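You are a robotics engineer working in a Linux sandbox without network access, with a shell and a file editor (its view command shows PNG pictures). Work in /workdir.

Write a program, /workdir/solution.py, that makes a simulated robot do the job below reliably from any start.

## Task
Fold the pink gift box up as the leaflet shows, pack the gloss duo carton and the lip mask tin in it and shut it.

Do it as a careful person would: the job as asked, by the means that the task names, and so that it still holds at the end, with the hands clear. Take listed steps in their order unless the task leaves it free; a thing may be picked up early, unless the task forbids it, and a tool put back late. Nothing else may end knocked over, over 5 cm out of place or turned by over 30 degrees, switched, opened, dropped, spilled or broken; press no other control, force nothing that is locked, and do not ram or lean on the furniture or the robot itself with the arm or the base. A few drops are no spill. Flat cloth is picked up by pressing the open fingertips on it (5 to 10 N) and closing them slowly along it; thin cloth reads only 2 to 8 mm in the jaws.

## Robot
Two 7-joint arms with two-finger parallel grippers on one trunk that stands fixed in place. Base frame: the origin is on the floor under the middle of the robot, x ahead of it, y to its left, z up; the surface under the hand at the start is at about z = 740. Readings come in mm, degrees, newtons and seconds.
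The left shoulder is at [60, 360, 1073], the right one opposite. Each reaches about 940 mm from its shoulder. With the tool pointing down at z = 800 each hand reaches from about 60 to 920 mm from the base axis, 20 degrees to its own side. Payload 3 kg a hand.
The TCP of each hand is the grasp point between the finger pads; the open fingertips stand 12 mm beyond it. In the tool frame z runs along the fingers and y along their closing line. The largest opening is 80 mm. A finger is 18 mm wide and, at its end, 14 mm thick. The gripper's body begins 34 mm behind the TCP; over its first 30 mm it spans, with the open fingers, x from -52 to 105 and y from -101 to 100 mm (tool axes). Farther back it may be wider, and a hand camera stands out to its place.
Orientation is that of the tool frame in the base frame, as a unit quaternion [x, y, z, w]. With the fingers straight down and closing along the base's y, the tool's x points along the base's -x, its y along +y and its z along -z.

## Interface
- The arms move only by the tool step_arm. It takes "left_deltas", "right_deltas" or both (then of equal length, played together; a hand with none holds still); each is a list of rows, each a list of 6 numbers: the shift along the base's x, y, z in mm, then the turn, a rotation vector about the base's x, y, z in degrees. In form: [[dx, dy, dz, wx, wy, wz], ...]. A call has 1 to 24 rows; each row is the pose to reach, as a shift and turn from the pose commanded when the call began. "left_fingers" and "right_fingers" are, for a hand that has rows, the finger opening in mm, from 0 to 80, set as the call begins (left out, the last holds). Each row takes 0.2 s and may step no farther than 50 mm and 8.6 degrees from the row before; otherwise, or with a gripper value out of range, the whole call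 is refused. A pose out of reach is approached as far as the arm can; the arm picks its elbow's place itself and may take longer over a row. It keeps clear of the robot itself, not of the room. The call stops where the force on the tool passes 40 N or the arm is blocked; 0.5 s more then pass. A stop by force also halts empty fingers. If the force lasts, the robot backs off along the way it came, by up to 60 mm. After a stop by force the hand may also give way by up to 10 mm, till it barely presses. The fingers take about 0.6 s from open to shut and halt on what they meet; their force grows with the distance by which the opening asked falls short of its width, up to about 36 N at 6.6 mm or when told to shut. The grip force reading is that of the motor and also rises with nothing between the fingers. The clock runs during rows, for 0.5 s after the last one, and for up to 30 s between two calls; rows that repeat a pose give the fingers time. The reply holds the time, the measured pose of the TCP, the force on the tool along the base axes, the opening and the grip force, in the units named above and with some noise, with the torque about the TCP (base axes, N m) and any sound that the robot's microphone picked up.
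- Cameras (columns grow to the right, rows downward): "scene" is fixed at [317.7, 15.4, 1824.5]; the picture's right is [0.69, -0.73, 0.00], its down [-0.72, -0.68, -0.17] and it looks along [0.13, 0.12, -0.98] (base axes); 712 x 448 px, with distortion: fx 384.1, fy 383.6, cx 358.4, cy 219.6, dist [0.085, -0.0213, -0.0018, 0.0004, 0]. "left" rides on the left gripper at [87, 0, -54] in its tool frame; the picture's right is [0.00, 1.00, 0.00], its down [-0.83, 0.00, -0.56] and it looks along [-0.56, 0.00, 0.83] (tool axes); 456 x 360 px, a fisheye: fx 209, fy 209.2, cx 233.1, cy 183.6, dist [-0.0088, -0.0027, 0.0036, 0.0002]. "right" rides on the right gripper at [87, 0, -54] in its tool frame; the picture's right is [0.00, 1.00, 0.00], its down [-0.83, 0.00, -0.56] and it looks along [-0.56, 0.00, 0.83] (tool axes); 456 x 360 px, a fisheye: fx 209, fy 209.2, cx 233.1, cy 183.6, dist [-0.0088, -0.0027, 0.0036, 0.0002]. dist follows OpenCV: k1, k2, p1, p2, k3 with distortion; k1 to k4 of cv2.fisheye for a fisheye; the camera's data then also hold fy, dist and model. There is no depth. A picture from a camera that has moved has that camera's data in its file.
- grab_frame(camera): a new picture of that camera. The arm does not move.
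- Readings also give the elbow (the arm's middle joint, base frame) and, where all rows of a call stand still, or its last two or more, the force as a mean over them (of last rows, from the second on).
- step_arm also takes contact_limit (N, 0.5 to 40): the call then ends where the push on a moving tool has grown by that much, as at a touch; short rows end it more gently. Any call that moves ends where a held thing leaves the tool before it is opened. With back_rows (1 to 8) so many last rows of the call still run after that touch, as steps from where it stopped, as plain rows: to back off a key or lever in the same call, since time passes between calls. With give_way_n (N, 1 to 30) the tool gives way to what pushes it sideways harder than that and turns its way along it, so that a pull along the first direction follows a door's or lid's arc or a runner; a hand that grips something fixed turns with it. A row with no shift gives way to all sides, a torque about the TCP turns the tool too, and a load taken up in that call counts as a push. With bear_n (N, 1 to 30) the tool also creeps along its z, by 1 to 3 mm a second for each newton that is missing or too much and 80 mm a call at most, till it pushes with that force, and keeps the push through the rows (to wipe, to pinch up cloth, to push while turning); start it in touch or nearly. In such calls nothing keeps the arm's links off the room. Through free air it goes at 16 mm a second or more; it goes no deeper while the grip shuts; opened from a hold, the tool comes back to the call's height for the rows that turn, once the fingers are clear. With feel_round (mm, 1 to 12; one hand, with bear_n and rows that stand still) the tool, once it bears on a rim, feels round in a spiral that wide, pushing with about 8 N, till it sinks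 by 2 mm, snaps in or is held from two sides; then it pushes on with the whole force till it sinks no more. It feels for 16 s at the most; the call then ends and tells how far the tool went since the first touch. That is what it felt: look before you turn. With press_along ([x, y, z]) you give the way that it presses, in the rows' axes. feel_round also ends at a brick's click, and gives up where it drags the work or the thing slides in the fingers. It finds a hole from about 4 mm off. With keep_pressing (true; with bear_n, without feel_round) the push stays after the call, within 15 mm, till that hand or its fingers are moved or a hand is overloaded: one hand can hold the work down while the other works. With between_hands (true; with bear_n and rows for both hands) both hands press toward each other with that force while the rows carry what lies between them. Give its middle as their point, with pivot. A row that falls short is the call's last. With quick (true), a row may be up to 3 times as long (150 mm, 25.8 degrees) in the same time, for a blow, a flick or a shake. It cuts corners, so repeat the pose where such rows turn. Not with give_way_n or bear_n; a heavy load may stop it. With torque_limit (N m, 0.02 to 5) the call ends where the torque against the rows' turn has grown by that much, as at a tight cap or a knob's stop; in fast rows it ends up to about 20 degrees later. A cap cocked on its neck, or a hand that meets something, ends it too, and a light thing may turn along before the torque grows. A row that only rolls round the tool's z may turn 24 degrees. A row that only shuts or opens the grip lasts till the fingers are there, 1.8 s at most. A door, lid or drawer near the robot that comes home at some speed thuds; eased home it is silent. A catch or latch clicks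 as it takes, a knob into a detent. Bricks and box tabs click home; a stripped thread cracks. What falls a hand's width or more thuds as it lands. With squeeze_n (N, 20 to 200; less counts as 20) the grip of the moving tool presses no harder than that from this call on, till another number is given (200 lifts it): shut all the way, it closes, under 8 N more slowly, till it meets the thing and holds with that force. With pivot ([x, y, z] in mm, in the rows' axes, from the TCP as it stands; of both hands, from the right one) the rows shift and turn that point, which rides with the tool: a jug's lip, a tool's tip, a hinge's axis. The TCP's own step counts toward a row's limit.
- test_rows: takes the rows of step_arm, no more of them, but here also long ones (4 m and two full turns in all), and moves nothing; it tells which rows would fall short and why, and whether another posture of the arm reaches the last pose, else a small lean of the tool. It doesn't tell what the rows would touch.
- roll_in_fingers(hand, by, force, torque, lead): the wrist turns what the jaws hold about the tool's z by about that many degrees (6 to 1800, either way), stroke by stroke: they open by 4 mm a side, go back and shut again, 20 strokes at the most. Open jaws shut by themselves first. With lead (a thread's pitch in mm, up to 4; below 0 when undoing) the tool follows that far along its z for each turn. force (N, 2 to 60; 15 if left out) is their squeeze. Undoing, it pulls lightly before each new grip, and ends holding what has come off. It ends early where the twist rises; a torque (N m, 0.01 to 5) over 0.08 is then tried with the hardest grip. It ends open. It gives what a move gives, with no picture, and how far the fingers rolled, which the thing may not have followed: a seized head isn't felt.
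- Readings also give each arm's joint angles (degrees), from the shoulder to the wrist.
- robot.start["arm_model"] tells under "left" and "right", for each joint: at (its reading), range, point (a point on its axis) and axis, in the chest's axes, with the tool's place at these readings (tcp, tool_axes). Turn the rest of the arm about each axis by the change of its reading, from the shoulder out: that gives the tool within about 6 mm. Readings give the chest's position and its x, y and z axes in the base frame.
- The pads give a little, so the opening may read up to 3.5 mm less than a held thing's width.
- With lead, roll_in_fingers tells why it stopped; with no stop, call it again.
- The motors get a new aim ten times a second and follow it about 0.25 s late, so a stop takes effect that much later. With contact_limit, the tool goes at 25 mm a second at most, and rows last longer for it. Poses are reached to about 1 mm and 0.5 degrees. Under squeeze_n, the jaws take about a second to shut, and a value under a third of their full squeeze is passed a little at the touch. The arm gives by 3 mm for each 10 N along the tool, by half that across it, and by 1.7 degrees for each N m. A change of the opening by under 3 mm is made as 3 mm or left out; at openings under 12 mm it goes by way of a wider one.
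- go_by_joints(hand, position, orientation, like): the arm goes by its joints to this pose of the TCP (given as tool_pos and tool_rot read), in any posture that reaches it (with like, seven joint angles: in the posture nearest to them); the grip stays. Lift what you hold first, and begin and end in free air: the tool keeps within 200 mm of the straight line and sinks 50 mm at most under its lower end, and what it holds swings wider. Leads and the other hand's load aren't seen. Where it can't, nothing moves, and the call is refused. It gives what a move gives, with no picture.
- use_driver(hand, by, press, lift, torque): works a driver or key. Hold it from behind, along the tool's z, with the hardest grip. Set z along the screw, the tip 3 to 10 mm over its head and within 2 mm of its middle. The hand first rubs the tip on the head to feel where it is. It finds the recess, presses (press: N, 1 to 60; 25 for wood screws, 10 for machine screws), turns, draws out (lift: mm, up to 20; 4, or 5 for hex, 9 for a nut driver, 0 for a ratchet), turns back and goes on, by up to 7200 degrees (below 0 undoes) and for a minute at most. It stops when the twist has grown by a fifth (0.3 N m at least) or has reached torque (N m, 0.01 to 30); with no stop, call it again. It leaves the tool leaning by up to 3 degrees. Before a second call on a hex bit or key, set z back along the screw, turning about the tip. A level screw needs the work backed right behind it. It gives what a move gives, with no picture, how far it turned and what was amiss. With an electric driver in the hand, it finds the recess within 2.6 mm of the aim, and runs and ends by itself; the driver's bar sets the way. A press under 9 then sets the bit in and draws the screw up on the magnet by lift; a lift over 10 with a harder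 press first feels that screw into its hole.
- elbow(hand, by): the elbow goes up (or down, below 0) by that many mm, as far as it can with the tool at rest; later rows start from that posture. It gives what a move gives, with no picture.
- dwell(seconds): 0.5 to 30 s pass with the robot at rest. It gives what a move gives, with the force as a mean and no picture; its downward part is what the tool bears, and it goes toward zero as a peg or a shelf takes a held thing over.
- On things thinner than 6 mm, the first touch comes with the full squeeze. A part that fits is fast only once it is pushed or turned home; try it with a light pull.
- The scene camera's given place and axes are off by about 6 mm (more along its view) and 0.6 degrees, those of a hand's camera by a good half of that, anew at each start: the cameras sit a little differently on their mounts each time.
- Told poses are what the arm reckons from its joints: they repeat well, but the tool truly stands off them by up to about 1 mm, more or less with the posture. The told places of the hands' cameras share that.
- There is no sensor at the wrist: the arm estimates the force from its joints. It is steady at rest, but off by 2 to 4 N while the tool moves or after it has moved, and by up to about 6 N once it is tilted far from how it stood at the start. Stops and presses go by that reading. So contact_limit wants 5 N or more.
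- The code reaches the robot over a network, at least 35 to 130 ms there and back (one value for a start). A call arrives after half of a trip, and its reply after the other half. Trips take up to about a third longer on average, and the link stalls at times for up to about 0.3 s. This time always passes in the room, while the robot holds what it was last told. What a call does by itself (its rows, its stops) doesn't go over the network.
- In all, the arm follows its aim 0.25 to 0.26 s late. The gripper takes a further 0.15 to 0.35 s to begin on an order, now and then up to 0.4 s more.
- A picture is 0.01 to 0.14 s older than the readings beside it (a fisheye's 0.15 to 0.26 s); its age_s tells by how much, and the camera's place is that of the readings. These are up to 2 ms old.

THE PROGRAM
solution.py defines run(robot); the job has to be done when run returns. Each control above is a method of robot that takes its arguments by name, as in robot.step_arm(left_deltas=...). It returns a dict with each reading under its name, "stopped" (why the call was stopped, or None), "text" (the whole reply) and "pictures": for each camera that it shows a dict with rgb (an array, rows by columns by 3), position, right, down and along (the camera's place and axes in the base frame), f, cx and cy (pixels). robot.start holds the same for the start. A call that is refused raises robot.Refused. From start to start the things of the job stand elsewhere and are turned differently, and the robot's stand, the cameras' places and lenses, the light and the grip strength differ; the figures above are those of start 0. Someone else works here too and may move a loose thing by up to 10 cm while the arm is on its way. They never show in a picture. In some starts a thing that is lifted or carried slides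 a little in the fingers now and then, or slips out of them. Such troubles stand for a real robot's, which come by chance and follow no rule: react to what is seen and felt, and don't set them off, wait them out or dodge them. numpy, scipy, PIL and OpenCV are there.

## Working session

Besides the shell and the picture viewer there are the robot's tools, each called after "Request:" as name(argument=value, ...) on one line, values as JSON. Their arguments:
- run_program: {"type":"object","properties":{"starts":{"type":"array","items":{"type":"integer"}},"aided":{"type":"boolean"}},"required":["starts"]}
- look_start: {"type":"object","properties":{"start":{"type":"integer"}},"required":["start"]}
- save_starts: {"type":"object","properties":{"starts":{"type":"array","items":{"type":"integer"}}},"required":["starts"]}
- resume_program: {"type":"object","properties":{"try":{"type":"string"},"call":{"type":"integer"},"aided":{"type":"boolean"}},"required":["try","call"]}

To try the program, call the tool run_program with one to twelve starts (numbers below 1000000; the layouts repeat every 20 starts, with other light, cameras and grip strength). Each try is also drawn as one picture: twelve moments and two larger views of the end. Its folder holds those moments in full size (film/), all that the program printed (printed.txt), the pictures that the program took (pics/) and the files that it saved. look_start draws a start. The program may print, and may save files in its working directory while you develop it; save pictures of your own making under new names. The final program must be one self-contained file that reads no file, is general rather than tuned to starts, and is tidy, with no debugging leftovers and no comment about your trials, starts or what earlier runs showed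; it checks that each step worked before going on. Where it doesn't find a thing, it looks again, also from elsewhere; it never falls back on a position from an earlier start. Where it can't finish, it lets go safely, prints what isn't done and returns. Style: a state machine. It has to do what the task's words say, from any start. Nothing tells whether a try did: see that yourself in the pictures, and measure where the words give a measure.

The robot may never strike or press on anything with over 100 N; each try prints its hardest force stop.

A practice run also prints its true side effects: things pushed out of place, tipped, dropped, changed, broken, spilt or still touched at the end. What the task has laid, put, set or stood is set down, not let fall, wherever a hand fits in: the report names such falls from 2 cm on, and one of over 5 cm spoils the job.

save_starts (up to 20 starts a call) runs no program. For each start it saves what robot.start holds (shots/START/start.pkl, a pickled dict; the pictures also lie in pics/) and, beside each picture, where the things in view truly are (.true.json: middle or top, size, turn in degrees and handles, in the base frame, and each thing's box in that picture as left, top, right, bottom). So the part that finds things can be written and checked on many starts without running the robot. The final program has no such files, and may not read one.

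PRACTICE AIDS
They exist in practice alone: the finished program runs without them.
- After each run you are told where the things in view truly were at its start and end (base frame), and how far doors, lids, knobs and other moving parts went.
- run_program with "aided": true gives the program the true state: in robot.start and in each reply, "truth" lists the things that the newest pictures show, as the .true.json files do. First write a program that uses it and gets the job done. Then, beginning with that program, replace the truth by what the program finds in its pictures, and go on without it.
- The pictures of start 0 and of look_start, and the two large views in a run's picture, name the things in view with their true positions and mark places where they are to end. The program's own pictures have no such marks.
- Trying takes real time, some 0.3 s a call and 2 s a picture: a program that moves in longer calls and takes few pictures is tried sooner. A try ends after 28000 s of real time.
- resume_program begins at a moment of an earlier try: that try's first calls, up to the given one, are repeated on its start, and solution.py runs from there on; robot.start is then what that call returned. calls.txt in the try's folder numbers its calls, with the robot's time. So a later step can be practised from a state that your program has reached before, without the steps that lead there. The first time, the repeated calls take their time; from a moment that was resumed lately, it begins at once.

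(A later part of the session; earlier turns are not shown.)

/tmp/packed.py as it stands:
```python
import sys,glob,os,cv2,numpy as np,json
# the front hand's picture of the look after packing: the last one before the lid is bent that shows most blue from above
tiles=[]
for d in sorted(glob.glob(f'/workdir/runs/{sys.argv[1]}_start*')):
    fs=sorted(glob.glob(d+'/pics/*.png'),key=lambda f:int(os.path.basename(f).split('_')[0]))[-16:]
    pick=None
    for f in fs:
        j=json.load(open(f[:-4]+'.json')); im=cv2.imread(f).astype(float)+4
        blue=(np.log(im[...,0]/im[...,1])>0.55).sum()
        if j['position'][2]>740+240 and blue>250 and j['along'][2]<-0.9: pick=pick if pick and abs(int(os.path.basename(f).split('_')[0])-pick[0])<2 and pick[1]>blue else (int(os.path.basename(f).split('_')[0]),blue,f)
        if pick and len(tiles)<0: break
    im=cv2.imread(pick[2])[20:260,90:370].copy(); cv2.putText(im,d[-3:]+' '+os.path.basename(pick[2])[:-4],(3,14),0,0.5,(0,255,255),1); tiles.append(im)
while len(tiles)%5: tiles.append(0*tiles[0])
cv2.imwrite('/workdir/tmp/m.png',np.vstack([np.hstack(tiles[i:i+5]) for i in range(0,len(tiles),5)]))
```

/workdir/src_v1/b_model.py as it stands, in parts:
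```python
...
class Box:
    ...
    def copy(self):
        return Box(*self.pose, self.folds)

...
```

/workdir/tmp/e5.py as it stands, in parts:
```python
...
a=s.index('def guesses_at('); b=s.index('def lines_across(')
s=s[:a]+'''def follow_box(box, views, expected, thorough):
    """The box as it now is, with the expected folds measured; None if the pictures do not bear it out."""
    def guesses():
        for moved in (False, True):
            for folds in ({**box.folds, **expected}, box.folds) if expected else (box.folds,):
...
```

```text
Trouble at 'start_sides': the arm stopped in row 14 (left hand): the force on the tool passed its limit at 40 N (the readings are from after the stop); the commanded pose is now the measured one

start 316: the program ran to its end; ended at 734 s after 433 calls; force stops 0; side effects: none; picture: runs/106_start316/film.png
truly, at the start (base frame, mm): pink gift box middle [577.0, 88.0, 741.0], turned -170.0 degrees; gloss duo carton middle [533.0, 395.0, 749.0], turned -150.0 degrees; pink gift box inside top [577.0, 86.0, 743.0], turned -170.0 degrees; lip mask tin middle [514.0, -310.0, 749.0], turned -65.0 degrees; pink gift box right lid wing middle [511.0, -134.0, 741.0], turned to 0.0 degrees (shut 90.0, open 0.0); pink gift box inner wall middle [549.0, 241.0, 741.0], turned to 0.0 degrees (shut 90.0, open 0.0); pink gift box wall top middle [553.0, 216.0, 741.0], turned to -0.0 degrees (shut 90.0, open 0.0); pink gift box lid flap middle [630.0, -205.0, 741.0], turned to 0.0 degrees (shut 90.0, open 0.0); pink gift box front wall middle [558.0, 190.0, 741.0], turned to -0.0 degrees (shut 90.0, open 0.0); pink gift box lid middle [613.0, -112.0, 741.0], turned to 0.0 degrees (shut 90.0, open 0.0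); pink gift box right front ear middle [445.0, 172.0, 741.0], turned to -0.0 degrees (shut 90.0, open 0.0); pink gift box right back ear middle [483.0, -35.0, 741.0], turned to 0.0 degrees (shut 90.0, open 0.0); pink gift box left front ear middle [669.0, 213.0, 741.0], turned to -0.0 degrees (shut 90.0, open 0.0); pink gift box back wall middle [595.0, -15.0, 741.0], turned to -0.0 degrees (shut 90.0, open 0.0); pink gift box right side middle [464.0, 67.0, 741.0], turned to 0.0 degrees (shut 90.0, open 0.0); pink gift box left lid wing middle [716.0, -96.0, 741.0], turned to 0.0 degrees (shut 90.0, open 0.0)
truly, at the end (base frame, mm): pink gift box inside top [573.0, 174.0, 743.0], turned -180.0 degrees; pink gift box wall top middle [572.0, 254.0, 786.0], turned to 95.0 degrees (shut 90.0, open 0.0); pink gift box front wall middle [572.0, 257.0, 764.0], turned to 89.4 degrees (shut 90.0, open 0.0); pink gift box inner wall middle [572.0, 250.0, 764.0], turned to 84.1 degrees (shut 90.0, open 0.0); pink gift box lid flap middle [572.0, 246.0, 762.0], turned to 84.4 degrees (shut 90.0, open 0.0); pink gift box lid middle [573.0, 168.0, 783.0], turned to 95.1 degrees (shut 90.0, open 0.0); pink gift box left side middle [664.0, 176.0, 764.0], turned to 89.8 degrees (shut 90.0, open 0.0); pink gift box right side middle [481.0, 175.0, 764.0], turned to 89.8 degrees (shut 90.0, open 0.0); pink gift box right lid wing middle [486.0, 170.0, 766.0], turned to 91.0 degrees (shut 90.0, open 0.0); pink gift box back wall middle [573.0, 93.0, 764.0], turned to 87.4 degrees (shut 90.0, open 0.0); dishtowel middle [724.0, 676.0, 759.0], its own corners [[697.0, 761.0, 743.0], [617.0, 603.0, 743.0], [812.0, 585.0, 743.0], [760.0, 812.0, 743.0]], 31% lying open; gift box leaflet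 middle [840.0, 40.0, 873.0], turned -84.0 degrees
truly, parts that move: pink gift box right lid wing turns from 90 (shut) to 0 (open) degrees: 0 at the start, 0 to 158 on the way, 91 at the end; pink gift box inner wall turns from 90 (shut) to 0 (open) degrees: 0 at the start, -3.4 to 108.7 on the way, 84.1 at the end; pink gift box wall top turns from 90 (shut) to 0 (open) degrees: -0 at the start, -0 to 136.1 on the way, 95 at the end; pink gift box lid flap turns from 90 (shut) to 0 (open) degrees: 0 at the start, 0 to 96.9 on the way, 84.4 at the end; pink gift box front wall turns from 90 (shut) to 0 (open) degrees: -0 at the start, -0.1 to 90.7 on the way, 89.4 at the end; pink gift box lid turns from 90 (shut) to 0 (open) degrees: 0 at the start, -0.5 to 95.1 on the way, 95.1 at the end; pink gift box right front ear turns from 90 (shut) to 0 (open) degrees: -0 at the start, -20.8 to 148.8 on the way, 89.6 at the end; pink gift box right back ear turns from 90 (shut) to 0 (open) degrees: 0 at the start, -21.1 to 147.3 on the way, 89.4 at the end

start 317: the program ran to its end; ended at 742 s after 424 calls; force stops 0; side effects: none; picture: runs/106_start317/film.png
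truly, at the start (base frame, mm): pink gift box middle [470.0, 123.0, 741.0], turned 160.0 degrees; gloss duo carton middle [439.0, 413.0, 749.0], turned -153.0 degrees; pink gift box inside top [469.0, 122.0, 743.0], turned 160.0 degrees; lip mask tin middle [412.0, -236.0, 749.0], turned -93.0 degrees; pink gift box left lid wing middle [496.0, -106.0, 741.0], turned to 0.0 degrees (shut 90.0, open 0.0); pink gift box left back ear middle [541.0, -13.0, 741.0], turned to 0.0 degrees (shut 90.0, open 0.0); pink gift box lid middle [399.0, -67.0, 741.0], turned to 0.0 degrees (shut 90.0, open 0.0); pink gift box back wall middle [433.0, 26.0, 741.0], turned to -0.0 degrees (shut 90.0, open 0.0); pink gift box lid flap middle [366.0, -156.0, 741.0], turned to 0.0 degrees (shut 90.0, open 0.0); pink gift box inner wall middle [524.0, 269.0, 741.0], turned to 0.0 degrees (shut 90.0, open 0.0); pink gift box wall top middle [515.0, 245.0, 741.0], turned to -0.0 degrees (shut 90.0, open 0.0); pink gift box left side middle [577.0, 84.0, 741.0], turned to 0.0 degrees (shut 90.0, open 0.0); pink gift box front wall middle [506.0, 221.0, 741.0], turned to -0.0 degrees (shut 90.0, open 0.0); pink gift box right lid wing middle [300.0, -34.0, 741.0], turned to 0.0 degrees (shut 90.0, open 0.0); pink gift box right back ear middle [327.0, 66.0, 741.0], turned to 0.0 degrees (shut 90.0, open 0.0); pink gift box right front ear middle [400.0, 263.0, 741.0], turned to -0.0 degrees (shut 90.0, open 0.0)
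truly, at the end (base frame, mm): pink gift box inside top [468.0, 174.0, 743.0], turned 180.0 degrees; pink gift box wall top middle [468.0, 254.0, 786.0], turned to 95.0 degrees (shut 90.0, open 0.0); pink gift box front wall middle [468.0, 257.0, 764.0], turned to 89.4 degrees (shut 90.0, open 0.0); pink gift box inner wall middle [468.0, 250.0, 764.0], turned to 84.0 degrees (shut 90.0, open 0.0); pink gift box lid flap middle [468.0, 245.0, 763.0], turned to 85.0 degrees (shut 90.0, open 0.0); pink gift box lid middle [468.0, 168.0, 784.0], turned to 94.5 degrees (shut 90.0, open 0.0); pink gift box left side middle [559.0, 175.0, 764.0], turned to 89.8 degrees (shut 90.0, open 0.0); pink gift box right lid wing middle [381.0, 171.0, 767.0], turned to 91.5 degrees (shut 90.0, open 0.0); pink gift box right side middle [376.0, 175.0, 764.0], turned to 89.8 degrees (shut 90.0, open 0.0); gift box leaflet middle [763.0, 232.0, 873.0], turned -106.0 degrees; pink gift box back wall middle [467.0, 93.0, 764.0], turned to 87.3 degrees (shut 90.0, open 0.0); dishtowel middle [674.0, 726.0, 759.0], its own corners [[647.0, 811.0, 743.0], [568.0, 653.0, 743.0], [762.0, 635.0, 743.0], [710.0, 862.0, 743.0]], 31% lying open
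truly, parts that move: pink gift box left lid wing turns from 90 (shut) to 0 (open) degrees: 0 at the start, 0 to 165.1 on the way, 95.2 at the end; pink gift box left back ear turns from 90 (shut) to 0 (open) degrees: 0 at the start, -18.7 to 147.5 on the way, 89.4 at the end; pink gift box lid turns from 90 (shut) to 0 (open) degrees: 0 at the start, -0.5 to 94.5 on the way, 94.5 at the end; pink gift box back wall turns from 90 (shut) to 0 (open) degrees: -0 at the start, -1.2 to 90.5 on the way, 87.3 at the end; pink gift box lid flap turns from 90 (shut) to 0 (open) degrees: 0 at the start, 0 to 97.7 on the way, 85 at the end; pink gift box inner wall turns from 90 (shut) to 0 (open) degrees: 0 at the start, -4.1 to 108.9 on the way, 84 at the end; pink gift box wall top turns from 90 (shut) to 0 (open) degrees: -0 at the start, -0 to 137.3 on the way, 95 at the end; pink gift box left side turns from 90 (shut) to 0 (open) degrees: 0 at the start, 0 to 144.6 on the way, 89.8 at the end

start 318: the program ran to its end; ended at 719 s after 428 calls; force stops 0; side effects: none; picture: runs/106_start318/film.png
truly, at the start (base frame, mm): pink gift box middle [507.0, 178.0, 741.0], turned -174.0 degrees; gloss duo carton middle [354.0, 443.0, 749.0], turned 28.0 degrees; pink gift box inside top [507.0, 177.0, 743.0], turned -174.0 degrees; lip mask tin middle [431.0, -209.0, 749.0], turned -72.0 degrees; pink gift box inner wall middle [491.0, 333.0, 741.0], turned to 0.0 degrees (shut 90.0, open 0.0); pink gift box right front ear middle [382.0, 273.0, 741.0], turned to -0.0 degrees (shut 90.0, open 0.0); pink gift box wall top middle [493.0, 308.0, 741.0], turned to -0.0 degrees (shut 90.0, open 0.0); pink gift box front wall middle [496.0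, 282.0, 741.0], turned to -0.0 degrees (shut 90.0, open 0.0); pink gift box left lid wing middle [632.0, -16.0, 741.0], turned to 0.0 degrees (shut 90.0, open 0.0); gift box leaflet middle [808.0, 153.0, 873.0], turned -102.0 degrees; pink gift box left back ear middle [631.0, 87.0, 741.0], turned to 0.0 degrees (shut 90.0, open 0.0); pink gift box right side middle [394.0, 166.0, 741.0], turned to 0.0 degrees (shut 90.0, open 0.0); pink gift box lid middle [528.0, -24.0, 741.0], turned to 0.0 degrees (shut 90.0, open 0.0); pink gift box lid flap middle [538.0, -118.0, 741.0], turned to 0.0 degrees (shut 90.0, open 0.0); pink gift box left front ear middle [609.0, 297.0, 741.0], turned to -0.0 degrees (shut 90.0, open 0.0); pink gift box back wall middle [518.0, 75.0, 741.0], turned to -0.0 degrees (shut 90.0, open 0.0)
truly, at the end (base frame, mm): pink gift box inside top [519.0, 172.0, 743.0], turned -180.0 degrees; pink gift box wall top middle [518.0, 252.0, 786.0], turned to 95.0 degrees (shut 90.0, open 0.0); pink gift box front wall middle [518.0, 255.0, 764.0], turned to 89.4 degrees (shut 90.0, open 0.0); pink gift box inner wall middle [518.0, 248.0, 764.0], turned to 84.1 degrees (shut 90.0, open 0.0); pink gift box lid flap middle [518.0, 243.0, 763.0], turned to 85.1 degrees (shut 90.0, open 0.0); pink gift box lid middle [519.0, 166.0, 784.0], turned to 94.5 degrees (shut 90.0, open 0.0); pink gift box left side middle [610.0, 173.0, 764.0], turned to 89.8 degrees (shut 90.0, open 0.0); pink gift box right lid wing middle [432.0, 168.0, 767.0], turned to 91.5 degrees (shut 90.0, open 0.0); pink gift box right side middle [427.0, 173.0, 764.0], turned to 89.8 degrees (shut 90.0, open 0.0); pink gift box back wall middle [519.0, 91.0, 764.0], turned to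 87.3 degrees (shut 90.0, open 0.0); gift box leaflet middle [808.0, 153.0, 873.0], turned -102.0 degrees; dishtowel middle [674.0, 726.0, 759.0], its own corners [[647.0, 811.0, 743.0], [568.0, 653.0, 743.0], [762.0, 635.0, 743.0], [710.0, 862.0, 743.0]], 31% lying open
truly, parts that move: pink gift box inner wall turns from 90 (shut) to 0 (open) degrees: 0 at the start, -3.4 to 108.7 on the way, 84.1 at the end; pink gift box right front ear turns from 90 (shut) to 0 (open) degrees: -0 at the start, -18.3 to 148.8 on the way, 89.6 at the end; pink gift box wall top turns from 90 (shut) to 0 (open) degrees: -0 at the start, -0 to 137.5 on the way, 95 at the end; pink gift box front wall turns from 90 (shut) to 0 (open) degrees: -0 at the start, -0.1 to 91.8 on the way, 89.4 at the end; pink gift box left lid wing turns from 90 (shut) to 0 (open) degrees: 0 at the start, 0 to 165.9 on the way, 95.4 at the end; pink gift box left back ear turns from 90 (shut) to 0 (open) degrees: 0 at the start, -19.3 to 145.9 on the way, 89.4 at the end; pink gift box right side turns from 90 (shut) to 0 (open) degrees: 0 at the start, 0 to 144.6 on the way, 89.8 at the end; pink gift box lid turns from 90 (shut) to 0 (open) degrees: 0 at the start, -0.5 to 94.5 on the way, 94.5 at the end

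start 319: the program ran to its end; ended at 788 s after 479 calls; force stops 2, the hardest at 40 N; side effects: none; picture: runs/106_start319/film.png
truly, at the start (base frame, mm): pink gift box middle [612.0, 60.0, 741.0], turned 154.0 degrees; gloss duo carton middle [640.0, 357.0, 749.0], turned 89.0 degrees; pink gift box inside top [611.0, 59.0, 743.0], turned 154.0 degrees; lip mask tin middle [625.0, -298.0, 749.0], turned -112.0 degrees; pink gift box lid flap middle [481.0, -207.0, 741.0], turned to 0.0 degrees (shut 90.0, open 0.0); pink gift box lid middle [522.0, -123.0, 741.0], turned to 0.0 degrees (shut 90.0, open 0.0); pink gift box left lid wing middle [615.0, -171.0, 741.0], turned to 0.0 degrees (shut 90.0, open 0.0); pink gift box right lid wing middle [427.0, -79.0, 741.0], turned to 0.0 degrees (shut 90.0, open 0.0); pink gift box right front ear middle [556.0, 206.0, 741.0], turned to -0.0 degrees (shut 90.0, open 0.0); pink gift box back wall middle [566.0, -34.0, 741.0], turned to -0.0 degrees (shut 90.0, open 0.0); pink gift box left back ear middle [668.0, -83.0, 741.0], turned to 0.0 degrees (shut 90.0, open 0.0); pink gift box right back ear middle [464.0, 17.0, 741.0], turned to 0.0 degrees (shut 90.0, open 0.0); pink gift box inner wall middle [680.0, 200.0, 741.0], turned to 0.0 degrees (shut 90.0, open 0.0); pink gift box wall top middle [669.0, 177.0, 741.0], turned to -0.0 degrees (shut 90.0, open 0.0); pink gift box right side middle [509.0, 110.0, 741.0], turned to 0.0 degrees (shut 90.0, open 0.0); pink gift box front wall middle [657.0, 154.0, 741.0], turned to -0.0 degrees (shut 90.0, open 0.0)
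truly, at the end (base frame, mm): pink gift box inside top [610.0, 173.0, 743.0], turned -179.0 degrees; pink gift box wall top middle [610.0, 253.0, 786.0], turned to 94.9 degrees (shut 90.0, open 0.0); pink gift box front wall middle [609.0, 257.0, 764.0], turned to 89.4 degrees (shut 90.0, open 0.0); pink gift box inner wall middle [610.0, 250.0, 764.0], turned to 84.3 degrees (shut 90.0, open 0.0); pink gift box lid flap middle [610.0, 245.0, 764.0], turned to 85.2 degrees (shut 90.0, open 0.0); pink gift box lid middle [610.0, 168.0, 784.0], turned to 94.3 degrees (shut 90.0, open 0.0); pink gift box left side middle [702.0, 176.0, 764.0], turned to 89.8 degrees (shut 90.0, open 0.0); pink gift box right lid wing middle [524.0, 169.0, 767.0], turned to 90.5 degrees (shut 90.0, open 0.0); pink gift box right side middle [519.0, 174.0, 764.0], turned to 89.8 degrees (shut 90.0, open 0.0); pink gift box back wall middle [611.0, 92.0, 764.0], turned to 87.3 degrees (shut 90.0, open 0.0); dishtowel middle [824.0, 676.0, 759.0], its own corners [[797.0, 761.0, 743.0], [717.0, 603.0, 743.0], [912.0, 585.0, 743.0], [860.0, 812.0, 743.0]], 31% lying open; gift box leaflet middle [979.0, 120.0, 873.0], turned -78.0 degrees
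truly, parts that move: pink gift box lid flap turns from 90 (shut) to 0 (open) degrees: 0 at the start, 0 to 97.8 on the way, 85.2 at the end; pink gift box lid turns from 90 (shut) to 0 (open) degrees: 0 at the start, -0.5 to 94.3 on the way, 94.3 at the end; pink gift box left lid wing turns from 90 (shut) to 0 (open) degrees: 0 at the start, 0 to 162.4 on the way, 93.4 at the end; pink gift box right lid wing turns from 90 (shut) to 0 (open) degrees: 0 at the start, 0 to 157.5 on the way, 90.5 at the end; pink gift box right front ear turns from 90 (shut) to 0 (open) degrees: -0 at the start, -17.6 to 147.6 on the way, 89.6 at the end; pink gift box back wall turns from 90 (shut) to 0 (open) degrees: -0 at the start, -3.8 to 90.5 on the way, 87.3 at the end; pink gift box left back ear turns from 90 (shut) to 0 (open) degrees: 0 at the start, -16.4 to 145.7 on the way, 89.4 at the end; pink gift box right back ear turns from 90 (shut) to 0 (open) degrees: 0 at the start, -17.9 to 147.6 on the way, 89.4 at the end
Trouble at 'start_sides': the arm stopped in row 7 (right hand): the force on the tool passed its limit at 40 N (the readings are from after the stop); the commanded pose is now the measured one
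Trouble at 'start_sides': the arm stopped in row 13 (right hand): the force on the tool passed its limit at 40 N (the readings are from after the stop); the commanded pose is now the measured one
```

```bash
cd /workdir; ./py /tmp/packed.py 106; cp tmp/m.png tmp/a.png; cat > /tmp/shut.py <<'E'
import sys,glob,os,cv2,numpy as np
tiles=[]
for d in sorted(glob.glob(f'/workdir/runs/{sys.argv[1]}_start*')):
    f=sorted(glob.glob(d+'/pics/*_left.png'),key=lambda f:int(os.path.basename(f).split('_')[0]))[-1]
    im=cv2.imread(f)[20:260,90:370].copy(); cv2.putText(im,d[-3:]+' end',(3,14),0,0.5,(0,255,255),1); tiles.append(im)
b=np.vstack([np.hstack(tiles[i:i+5]) for i in range(0,len(tiles),5)])
cv2.imwrite('/workdir/tmp/m.png',np.vstack([cv2.imread('/workdir/tmp/a.png'),b]))
E
./py /tmp/shut.py 106; cmp solution.py runs/106_start310/solution.py && echo same; grep -n '#' solution.py; grep -n 'print(' solution.py
```

```text
same
55:# ---------------------------------------------------------------- the card
184:# ---------------------------------------------------------------- pictures
267:# ---------------------------------------------------------------- fitting the box to pictures
410:# ---------------------------------------------------------------- finding things on the table
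536:# ---------------------------------------------------------------- the arms
674:# ---------------------------------------------------------------- looking at the box and handling it
1066:# ---------------------------------------------------------------- the job
1458:                print(f"Trouble at '{self.step.__name__}': {trouble}")
1470:        print(f"Not done: '{job.step.__name__}' and the steps after it; {reason}")
```

View /workdir/tmp/m.png

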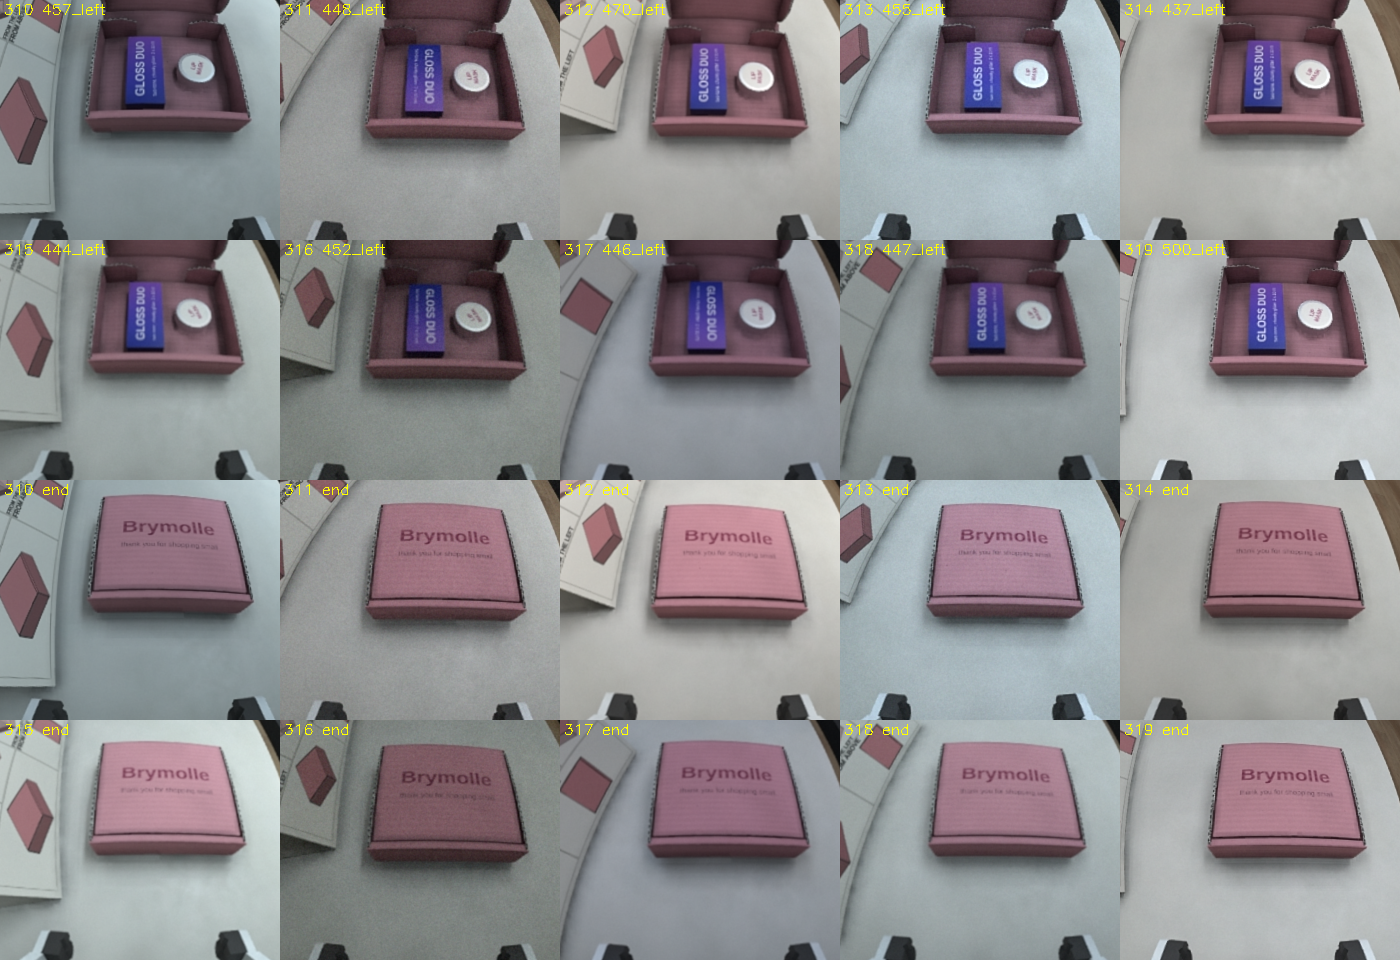

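```bash
cd /workdir && cmp solution.py tmp/candidate_v3.py && echo "solution == candidate_v3" && wc -l solution.py && grep -n "open(\|truth\|pickle\|imwrite\|np.load\|np.save" solution.py; grep -n "^import\|^from" solution.py; grep -n "print(" solution.py; ls -d tries/* 2>/dev/null | tail -5; ls; cat /tmp/packed.py /tmp/shut.py
```

```text
solution == candidate_v3
1472 solution.py
6:import math
7:import re
8:from collections import Counter, namedtuple
9:from contextlib import suppress
10:from functools import cached_property, partial
12:import cv2
13:import numpy as np
14:from scipy.spatial.transform import Rotation
1458:                print(f"Trouble at '{self.step.__name__}': {trouble}")
1470:        print(f"Not done: '{job.step.__name__}' and the steps after it; {reason}")
__pycache__
build.sh
core.py
dbg.py
dev.py
ed.py
exp.py
kin.py
lib.py
looks.py
mk.sh
mont.py
pics
pr.sh
py
runs
shots
solution.py
src
src_v1
start0
t_cal.py
t_edge.py
t_find.py
t_find2.py
t_fit.py
t_kin.py
t_leaf.py
t_mount.py
t_mount2.py
t_rect.py
t_shape.py
tmp
vis.py
import sys,glob,os,cv2,numpy as np,json
# the front hand's picture of the look after packing: the last one before the lid is bent that shows most blue from above
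tiles=[]
for d in sorted(glob.glob(f'/workdir/runs/{sys.argv[1]}_start*')):
    fs=sorted(glob.glob(d+'/pics/*.png'),key=lambda f:int(os.path.basename(f).split('_')[0]))[-16:]
    pick=None
    for f in fs:
        j=json.load(open(f[:-4]+'.json')); im=cv2.imread(f).astype(float)+4
        blue=(np.log(im[...,0]/im[...,1])>0.55).sum()
        if j['position'][2]>740+240 and blue>250 and j['along'][2]<-0.9: pick=pick if pick and abs(int(os.path.basename(f).split('_')[0])-pick[0])<2 and pick[1]>blue else (int(os.path.basename(f).split('_')[0]),blue,f)
        if pick and len(tiles)<0: break
    im=cv2.imread(pick[2])[20:260,90:370].copy(); cv2.putText(im,d[-3:]+' '+os.path.basename(pick[2])[:-4],(3,14),0,0.5,(0,255,255),1); tiles.append(im)
while len(tiles)%5: tiles.append(0*tiles[0])
cv2.imwrite('/workdir/tmp/m.png',np.vstack([np.hstack(tiles[i:i+5]) for i in range(0,len(tiles),5)]))
import sys,glob,os,cv2,numpy as np
tiles=[]
for d in sorted(glob.glob(f'/workdir/runs/{sys.argv[1]}_start*')):
    f=sorted(glob.glob(d+'/pics/*_left.png'),key=lambda f:int(os.path.basename(f).split('_')[0]))[-1]
    im=cv2.imread(f)[20:260,90:370].copy(); cv2.putText(im,d[-3:]+' end',(3,14),0,0.5,(0,255,255),1); tiles.append(im)
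b=np.vstack([np.hstack(tiles[i:i+5]) for i in range(0,len(tiles),5)])
cv2.imwrite('/workdir/tmp/m.png',np.vstack([cv2.imread('/workdir/tmp/a.png'),b]))
```

Request:
run_program(starts=[320,321,322,323,324,325,326,327,328,329], aided=false)

```text
start 320: the program ran to its end; ended at 741 s after 429 calls; force stops 0; side effects: none; picture: runs/107_start320/film.png
truly, at the start (base frame, mm): pink gift box middle [541.0, 72.0, 741.0], turned 180.0 degrees; gloss duo carton middle [520.0, 392.0, 749.0], turned 59.0 degrees; pink gift box inside top [541.0, 70.0, 743.0], turned 180.0 degrees; lip mask tin middle [532.0, -317.0, 749.0], turned -88.0 degrees; pink gift box lid middle [541.0, -132.0, 741.0], turned to 0.0 degrees (shut 90.0, open 0.0); pink gift box lid flap middle [541.0, -226.0, 741.0], turned to 0.0 degrees (shut 90.0, open 0.0); pink gift box left lid wing middle [645.0, -135.0, 741.0], turned to 0.0 degrees (shut 90.0, open 0.0); pink gift box inner wall middle [541.0, 227.0, 741.0], turned to 0.0 degrees (shut 90.0, open 0.0); pink gift box wall top middle [541.0, 202.0, 741.0], turned to -0.0 degrees (shut 90.0, open 0.0); pink gift box back wall middle [541.0, -33.0, 741.0], turned to -0.0 degrees (shut 90.0, open 0.0); pink gift box right lid wing middle [437.0, -134.0, 741.0], turned to 0.0 degrees (shut 90.0, open 0.0); pink gift box front wall middle [541.0, 176.0, 741.0], turned to -0.0 degrees (shut 90.0, open 0.0); pink gift box left back ear middle [655.0, -32.0, 741.0], turned to 0.0 degrees (shut 90.0, open 0.0); pink gift box left front ear middle [655.0, 178.0, 741.0], turned to -0.0 degrees (shut 90.0, open 0.0); pink gift box right front ear middle [427.0, 179.0, 741.0], turned to -0.0 degrees (shut 90.0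, open 0.0); pink gift box right back ear middle [427.0, -32.0, 741.0], turned to 0.0 degrees (shut 90.0, open 0.0)
truly, at the end (base frame, mm): pink gift box inside top [576.0, 175.0, 743.0], turned -179.0 degrees; pink gift box wall top middle [575.0, 255.0, 786.0], turned to 94.9 degrees (shut 90.0, open 0.0); pink gift box front wall middle [575.0, 258.0, 764.0], turned to 89.4 degrees (shut 90.0, open 0.0); pink gift box inner wall middle [575.0, 251.0, 764.0], turned to 84.1 degrees (shut 90.0, open 0.0); pink gift box lid flap middle [575.0, 247.0, 764.0], turned to 85.2 degrees (shut 90.0, open 0.0); pink gift box lid middle [576.0, 169.0, 784.0], turned to 94.4 degrees (shut 90.0, open 0.0); pink gift box left side middle [668.0, 178.0, 764.0], turned to 89.8 degrees (shut 90.0, open 0.0); pink gift box right lid wing middle [490.0, 171.0, 767.0], turned to 91.5 degrees (shut 90.0, open 0.0); pink gift box right side middle [484.0, 175.0, 764.0], turned to 89.8 degrees (shut 90.0, open 0.0); pink gift box back wall middle [577.0, 94.0, 764.0], turned to 87.3 degrees (shut 90.0, open 0.0); dishtowel middle [774.0, 676.0, 759.0], its own corners [[747.0, 761.0, 743.0], [667.0, 603.0, 743.0], [862.0, 585.0, 743.0], [810.0, 812.0, 743.0]], 31% lying open; gift box leaflet middle [922.0, 109.0, 873.0], turned -103.0 degrees
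truly, parts that move: pink gift box lid turns from 90 (shut) to 0 (open) degrees: 0 at the start, -0.5 to 94.4 on the way, 94.4 at the end; pink gift box lid flap turns from 90 (shut) to 0 (open) degrees: 0 at the start, 0 to 102.4 on the way, 85.2 at the end; pink gift box left lid wing turns from 90 (shut) to 0 (open) degrees: 0 at the start, 0 to 163.7 on the way, 94.4 at the end; pink gift box inner wall turns from 90 (shut) to 0 (open) degrees: 0 at the start, -3.4 to 107.3 on the way, 84.1 at the end; pink gift box wall top turns from 90 (shut) to 0 (open) degrees: -0 at the start, -0 to 136.2 on the way, 94.9 at the end; pink gift box back wall turns from 90 (shut) to 0 (open) degrees: -0 at the start, -1.4 to 90.6 on the way, 87.3 at the end; pink gift box right lid wing turns from 90 (shut) to 0 (open) degrees: 0 at the start, 0 to 158.4 on the way, 91.5 at the end; pink gift box front wall turns from 90 (shut) to 0 (open) degrees: -0 at the start, -0.1 to 90.6 on the way, 89.4 at the end

start 321: the program ran to its end; ended at 742 s after 444 calls; force stops 0; side effects: none; picture: runs/107_start321/film.png
truly, at the start (base frame, mm): pink gift box middle [539.0, 163.0, 741.0], turned -180.0 degrees; gloss duo carton middle [461.0, 461.0, 749.0], turned -98.0 degrees; pink gift box inside top [539.0, 161.0, 743.0], turned -180.0 degrees; lip mask tin middle [531.0, -240.0, 749.0], turned -123.0 degrees; pink gift box right lid wing middle [436.0, -44.0, 741.0], turned to 0.0 degrees (shut 90.0, open 0.0); pink gift box lid middle [541.0, -41.0, 741.0], turned to 0.0 degrees (shut 90.0, open 0.0); pink gift box lid flap middle [541.0, -135.0, 741.0], turned to 0.0 degrees (shut 90.0, open 0.0); pink gift box inner wall middle [538.0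, 318.0, 741.0], turned to 0.0 degrees (shut 90.0, open 0.0); pink gift box wall top middle [539.0, 293.0, 741.0], turned to -0.0 degrees (shut 90.0, open 0.0); pink gift box right back ear middle [426.0, 58.0, 741.0], turned to 0.0 degrees (shut 90.0, open 0.0); pink gift box back wall middle [540.0, 58.0, 741.0], turned to -0.0 degrees (shut 90.0, open 0.0); pink gift box front wall middle [539.0, 267.0, 741.0], turned to -0.0 degrees (shut 90.0, open 0.0); pink gift box right front ear middle [425.0, 269.0, 741.0], turned to -0.0 degrees (shut 90.0, open 0.0); pink gift box left lid wing middle [645.0, -43.0, 741.0], turned to 0.0 degrees (shut 90.0, open 0.0); pink gift box left front ear middle [653.0, 270.0, 741.0], turned to -0.0 degrees (shut 90.0, open 0.0); pink gift box left back ear middle [654.0, 60.0, 741.0], turned to 0.0 degrees (shut 90.0, open 0.0)
truly, at the end (base frame, mm): pink gift box inside top [546.0, 176.0, 743.0], turned -179.0 degrees; pink gift box wall top middle [544.0, 256.0, 786.0], turned to 94.9 degrees (shut 90.0, open 0.0); pink gift box front wall middle [544.0, 259.0, 764.0], turned to 89.4 degrees (shut 90.0, open 0.0); pink gift box inner wall middle [544.0, 252.0, 764.0], turned to 84.2 degrees (shut 90.0, open 0.0); pink gift box lid flap middle [544.0, 247.0, 765.0], turned to 85.5 degrees (shut 90.0, open 0.0); pink gift box lid middle [546.0, 170.0, 785.0], turned to 94.0 degrees (shut 90.0, open 0.0); pink gift box left side middle [638.0, 179.0, 764.0], turned to 89.8 degrees (shut 90.0, open 0.0); pink gift box right lid wing middle [460.0, 171.0, 767.0], turned to 93.1 degrees (shut 90.0, open 0.0); pink gift box right side middle [454.0, 175.0, 764.0], turned to 89.8 degrees (shut 90.0, open 0.0); gift box leaflet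 middle [798.0, 190.0, 873.0], turned -86.0 degrees; pink gift box back wall middle [548.0, 95.0, 764.0], turned to 87.3 degrees (shut 90.0, open 0.0); dishtowel middle [724.0, 726.0, 759.0], its own corners [[697.0, 811.0, 743.0], [617.0, 653.0, 743.0], [812.0, 635.0, 743.0], [760.0, 862.0, 743.0]], 31% lying open
truly, parts that move: pink gift box right lid wing turns from 90 (shut) to 0 (open) degrees: 0 at the start, 0 to 161.1 on the way, 93.1 at the end; pink gift box lid turns from 90 (shut) to 0 (open) degrees: 0 at the start, -0.5 to 94 on the way, 94 at the end; pink gift box lid flap turns from 90 (shut) to 0 (open) degrees: 0 at the start, 0 to 99.4 on the way, 85.5 at the end; pink gift box inner wall turns from 90 (shut) to 0 (open) degrees: 0 at the start, -2.8 to 108.4 on the way, 84.2 at the end; pink gift box wall top turns from 90 (shut) to 0 (open) degrees: -0 at the start, -0 to 136 on the way, 94.9 at the end; pink gift box right back ear turns from 90 (shut) to 0 (open) degrees: 0 at the start, -20.9 to 148.1 on the way, 89.4 at the end; pink gift box back wall turns from 90 (shut) to 0 (open) degrees: -0 at the start, -1.9 to 90.5 on the way, 87.3 at the end; pink gift box front wall turns from 90 (shut) to 0 (open) degrees: -0 at the start, -0.1 to 90.7 on the way, 89.4 at the end

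start 322: the program ran to its end; ended at 811 s after 461 calls; force stops 0; side effects: none; picture: runs/107_start322/film.png
truly, at the start (base frame, mm): pink gift box middle [534.0, 218.0, 741.0], turned 156.0 degrees; gloss duo carton middle [548.0, 523.0, 749.0], turned -50.0 degrees; pink gift box inside top [533.0, 216.0, 743.0], turned 156.0 degrees; lip mask tin middle [487.0, -190.0, 749.0], turned -99.0 degrees; pink gift box lid flap middle [411.0, -53.0, 741.0], turned to 0.0 degrees (shut 90.0, open 0.0); pink gift box left lid wing middle [544.0, -13.0, 741.0], turned to 0.0 degrees (shut 90.0, open 0.0); pink gift box lid middle [450.0, 33.0, 741.0], turned to 0.0 degrees (shut 90.0, open 0.0); pink gift box right front ear middle [474.0, 362.0, 741.0], turned to -0.0 degrees (shut 90.0, open 0.0); pink gift box left back ear middle [595.0, 77.0, 741.0], turned to 0.0 degrees (shut 90.0, open 0.0); pink gift box inner wall middle [598.0, 360.0, 741.0], turned to 0.0 degrees (shut 90.0, open 0.0); pink gift box back wall middle [491.0, 123.0, 741.0], turned to -0.0 degrees (shut 90.0, open 0.0); pink gift box right lid wing middle [354.0, 73.0, 741.0], turned to 0.0 degrees (shut 90.0, open 0.0); pink gift box wall top middle [587.0, 337.0, 741.0], turned to -0.0 degrees (shut 90.0, open 0.0); pink gift box front wall middle [577.0, 313.0, 741.0], turned to -0.0 degrees (shut 90.0, open 0.0); pink gift box right side middle [430.0, 265.0, 741.0], turned to 0.0 degrees (shut 90.0, open 0.0); pink gift box right back ear middle [387.0, 171.0, 741.0], turned to 0.0 degrees (shut 90.0, open 0.0)
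truly, at the end (base frame, mm): pink gift box inside top [540.0, 176.0, 743.0], turned -180.0 degrees; pink gift box wall top middle [539.0, 256.0, 786.0], turned to 94.9 degrees (shut 90.0, open 0.0); pink gift box front wall middle [539.0, 259.0, 764.0], turned to 89.4 degrees (shut 90.0, open 0.0); pink gift box inner wall middle [539.0, 252.0, 764.0], turned to 84.2 degrees (shut 90.0, open 0.0); pink gift box lid flap middle [539.0, 248.0, 764.0], turned to 85.1 degrees (shut 90.0, open 0.0); pink gift box lid middle [540.0, 170.0, 784.0], turned to 94.5 degrees (shut 90.0, open 0.0); pink gift box left side middle [631.0, 178.0, 764.0], turned to 89.8 degrees (shut 90.0, open 0.0); pink gift box right lid wing middle [453.0, 172.0, 767.0], turned to 91.9 degrees (shut 90.0, open 0.0); pink gift box right side middle [448.0, 177.0, 764.0], turned to 89.8 degrees (shut 90.0, open 0.0); pink gift box back wall middle [540.0, 95.0, 764.0], turned to 87.3 degrees (shut 90.0, open 0.0); gift box leaflet middle [813.0, 154.0, 873.0], turned -96.0 degrees
truly, parts that move: pink gift box lid flap turns from 90 (shut) to 0 (open) degrees: 0 at the start, 0 to 97.7 on the way, 85.1 at the end; pink gift box left lid wing turns from 90 (shut) to 0 (open) degrees: 0 at the start, 0 to 163.1 on the way, 94.2 at the end; pink gift box lid turns from 90 (shut) to 0 (open) degrees: 0 at the start, -0.5 to 94.5 on the way, 94.5 at the end; pink gift box right front ear turns from 90 (shut) to 0 (open) degrees: -0 at the start, -24.2 to 149.2 on the way, 89.6 at the end; pink gift box left back ear turns from 90 (shut) to 0 (open) degrees: 0 at the start, -16.3 to 147.7 on the way, 89.4 at the end; pink gift box inner wall turns from 90 (shut) to 0 (open) degrees: 0 at the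 start, -4.1 to 109 on the way, 84.2 at the end; pink gift box back wall turns from 90 (shut) to 0 (open) degrees: -0 at the start, -5 to 90.5 on the way, 87.3 at the end; pink gift box right lid wing turns from 90 (shut) to 0 (open) degrees: 0 at the start, 0 to 159.2 on the way, 91.9 at the end
Trouble at 'pack': the arm stopped in row 8 (right hand): the held thing left the tool; the commanded pose is now the measured one

start 323: the program ran to its end; ended at 709 s after 418 calls; force stops 0; side effects: none; picture: runs/107_start323/film.png
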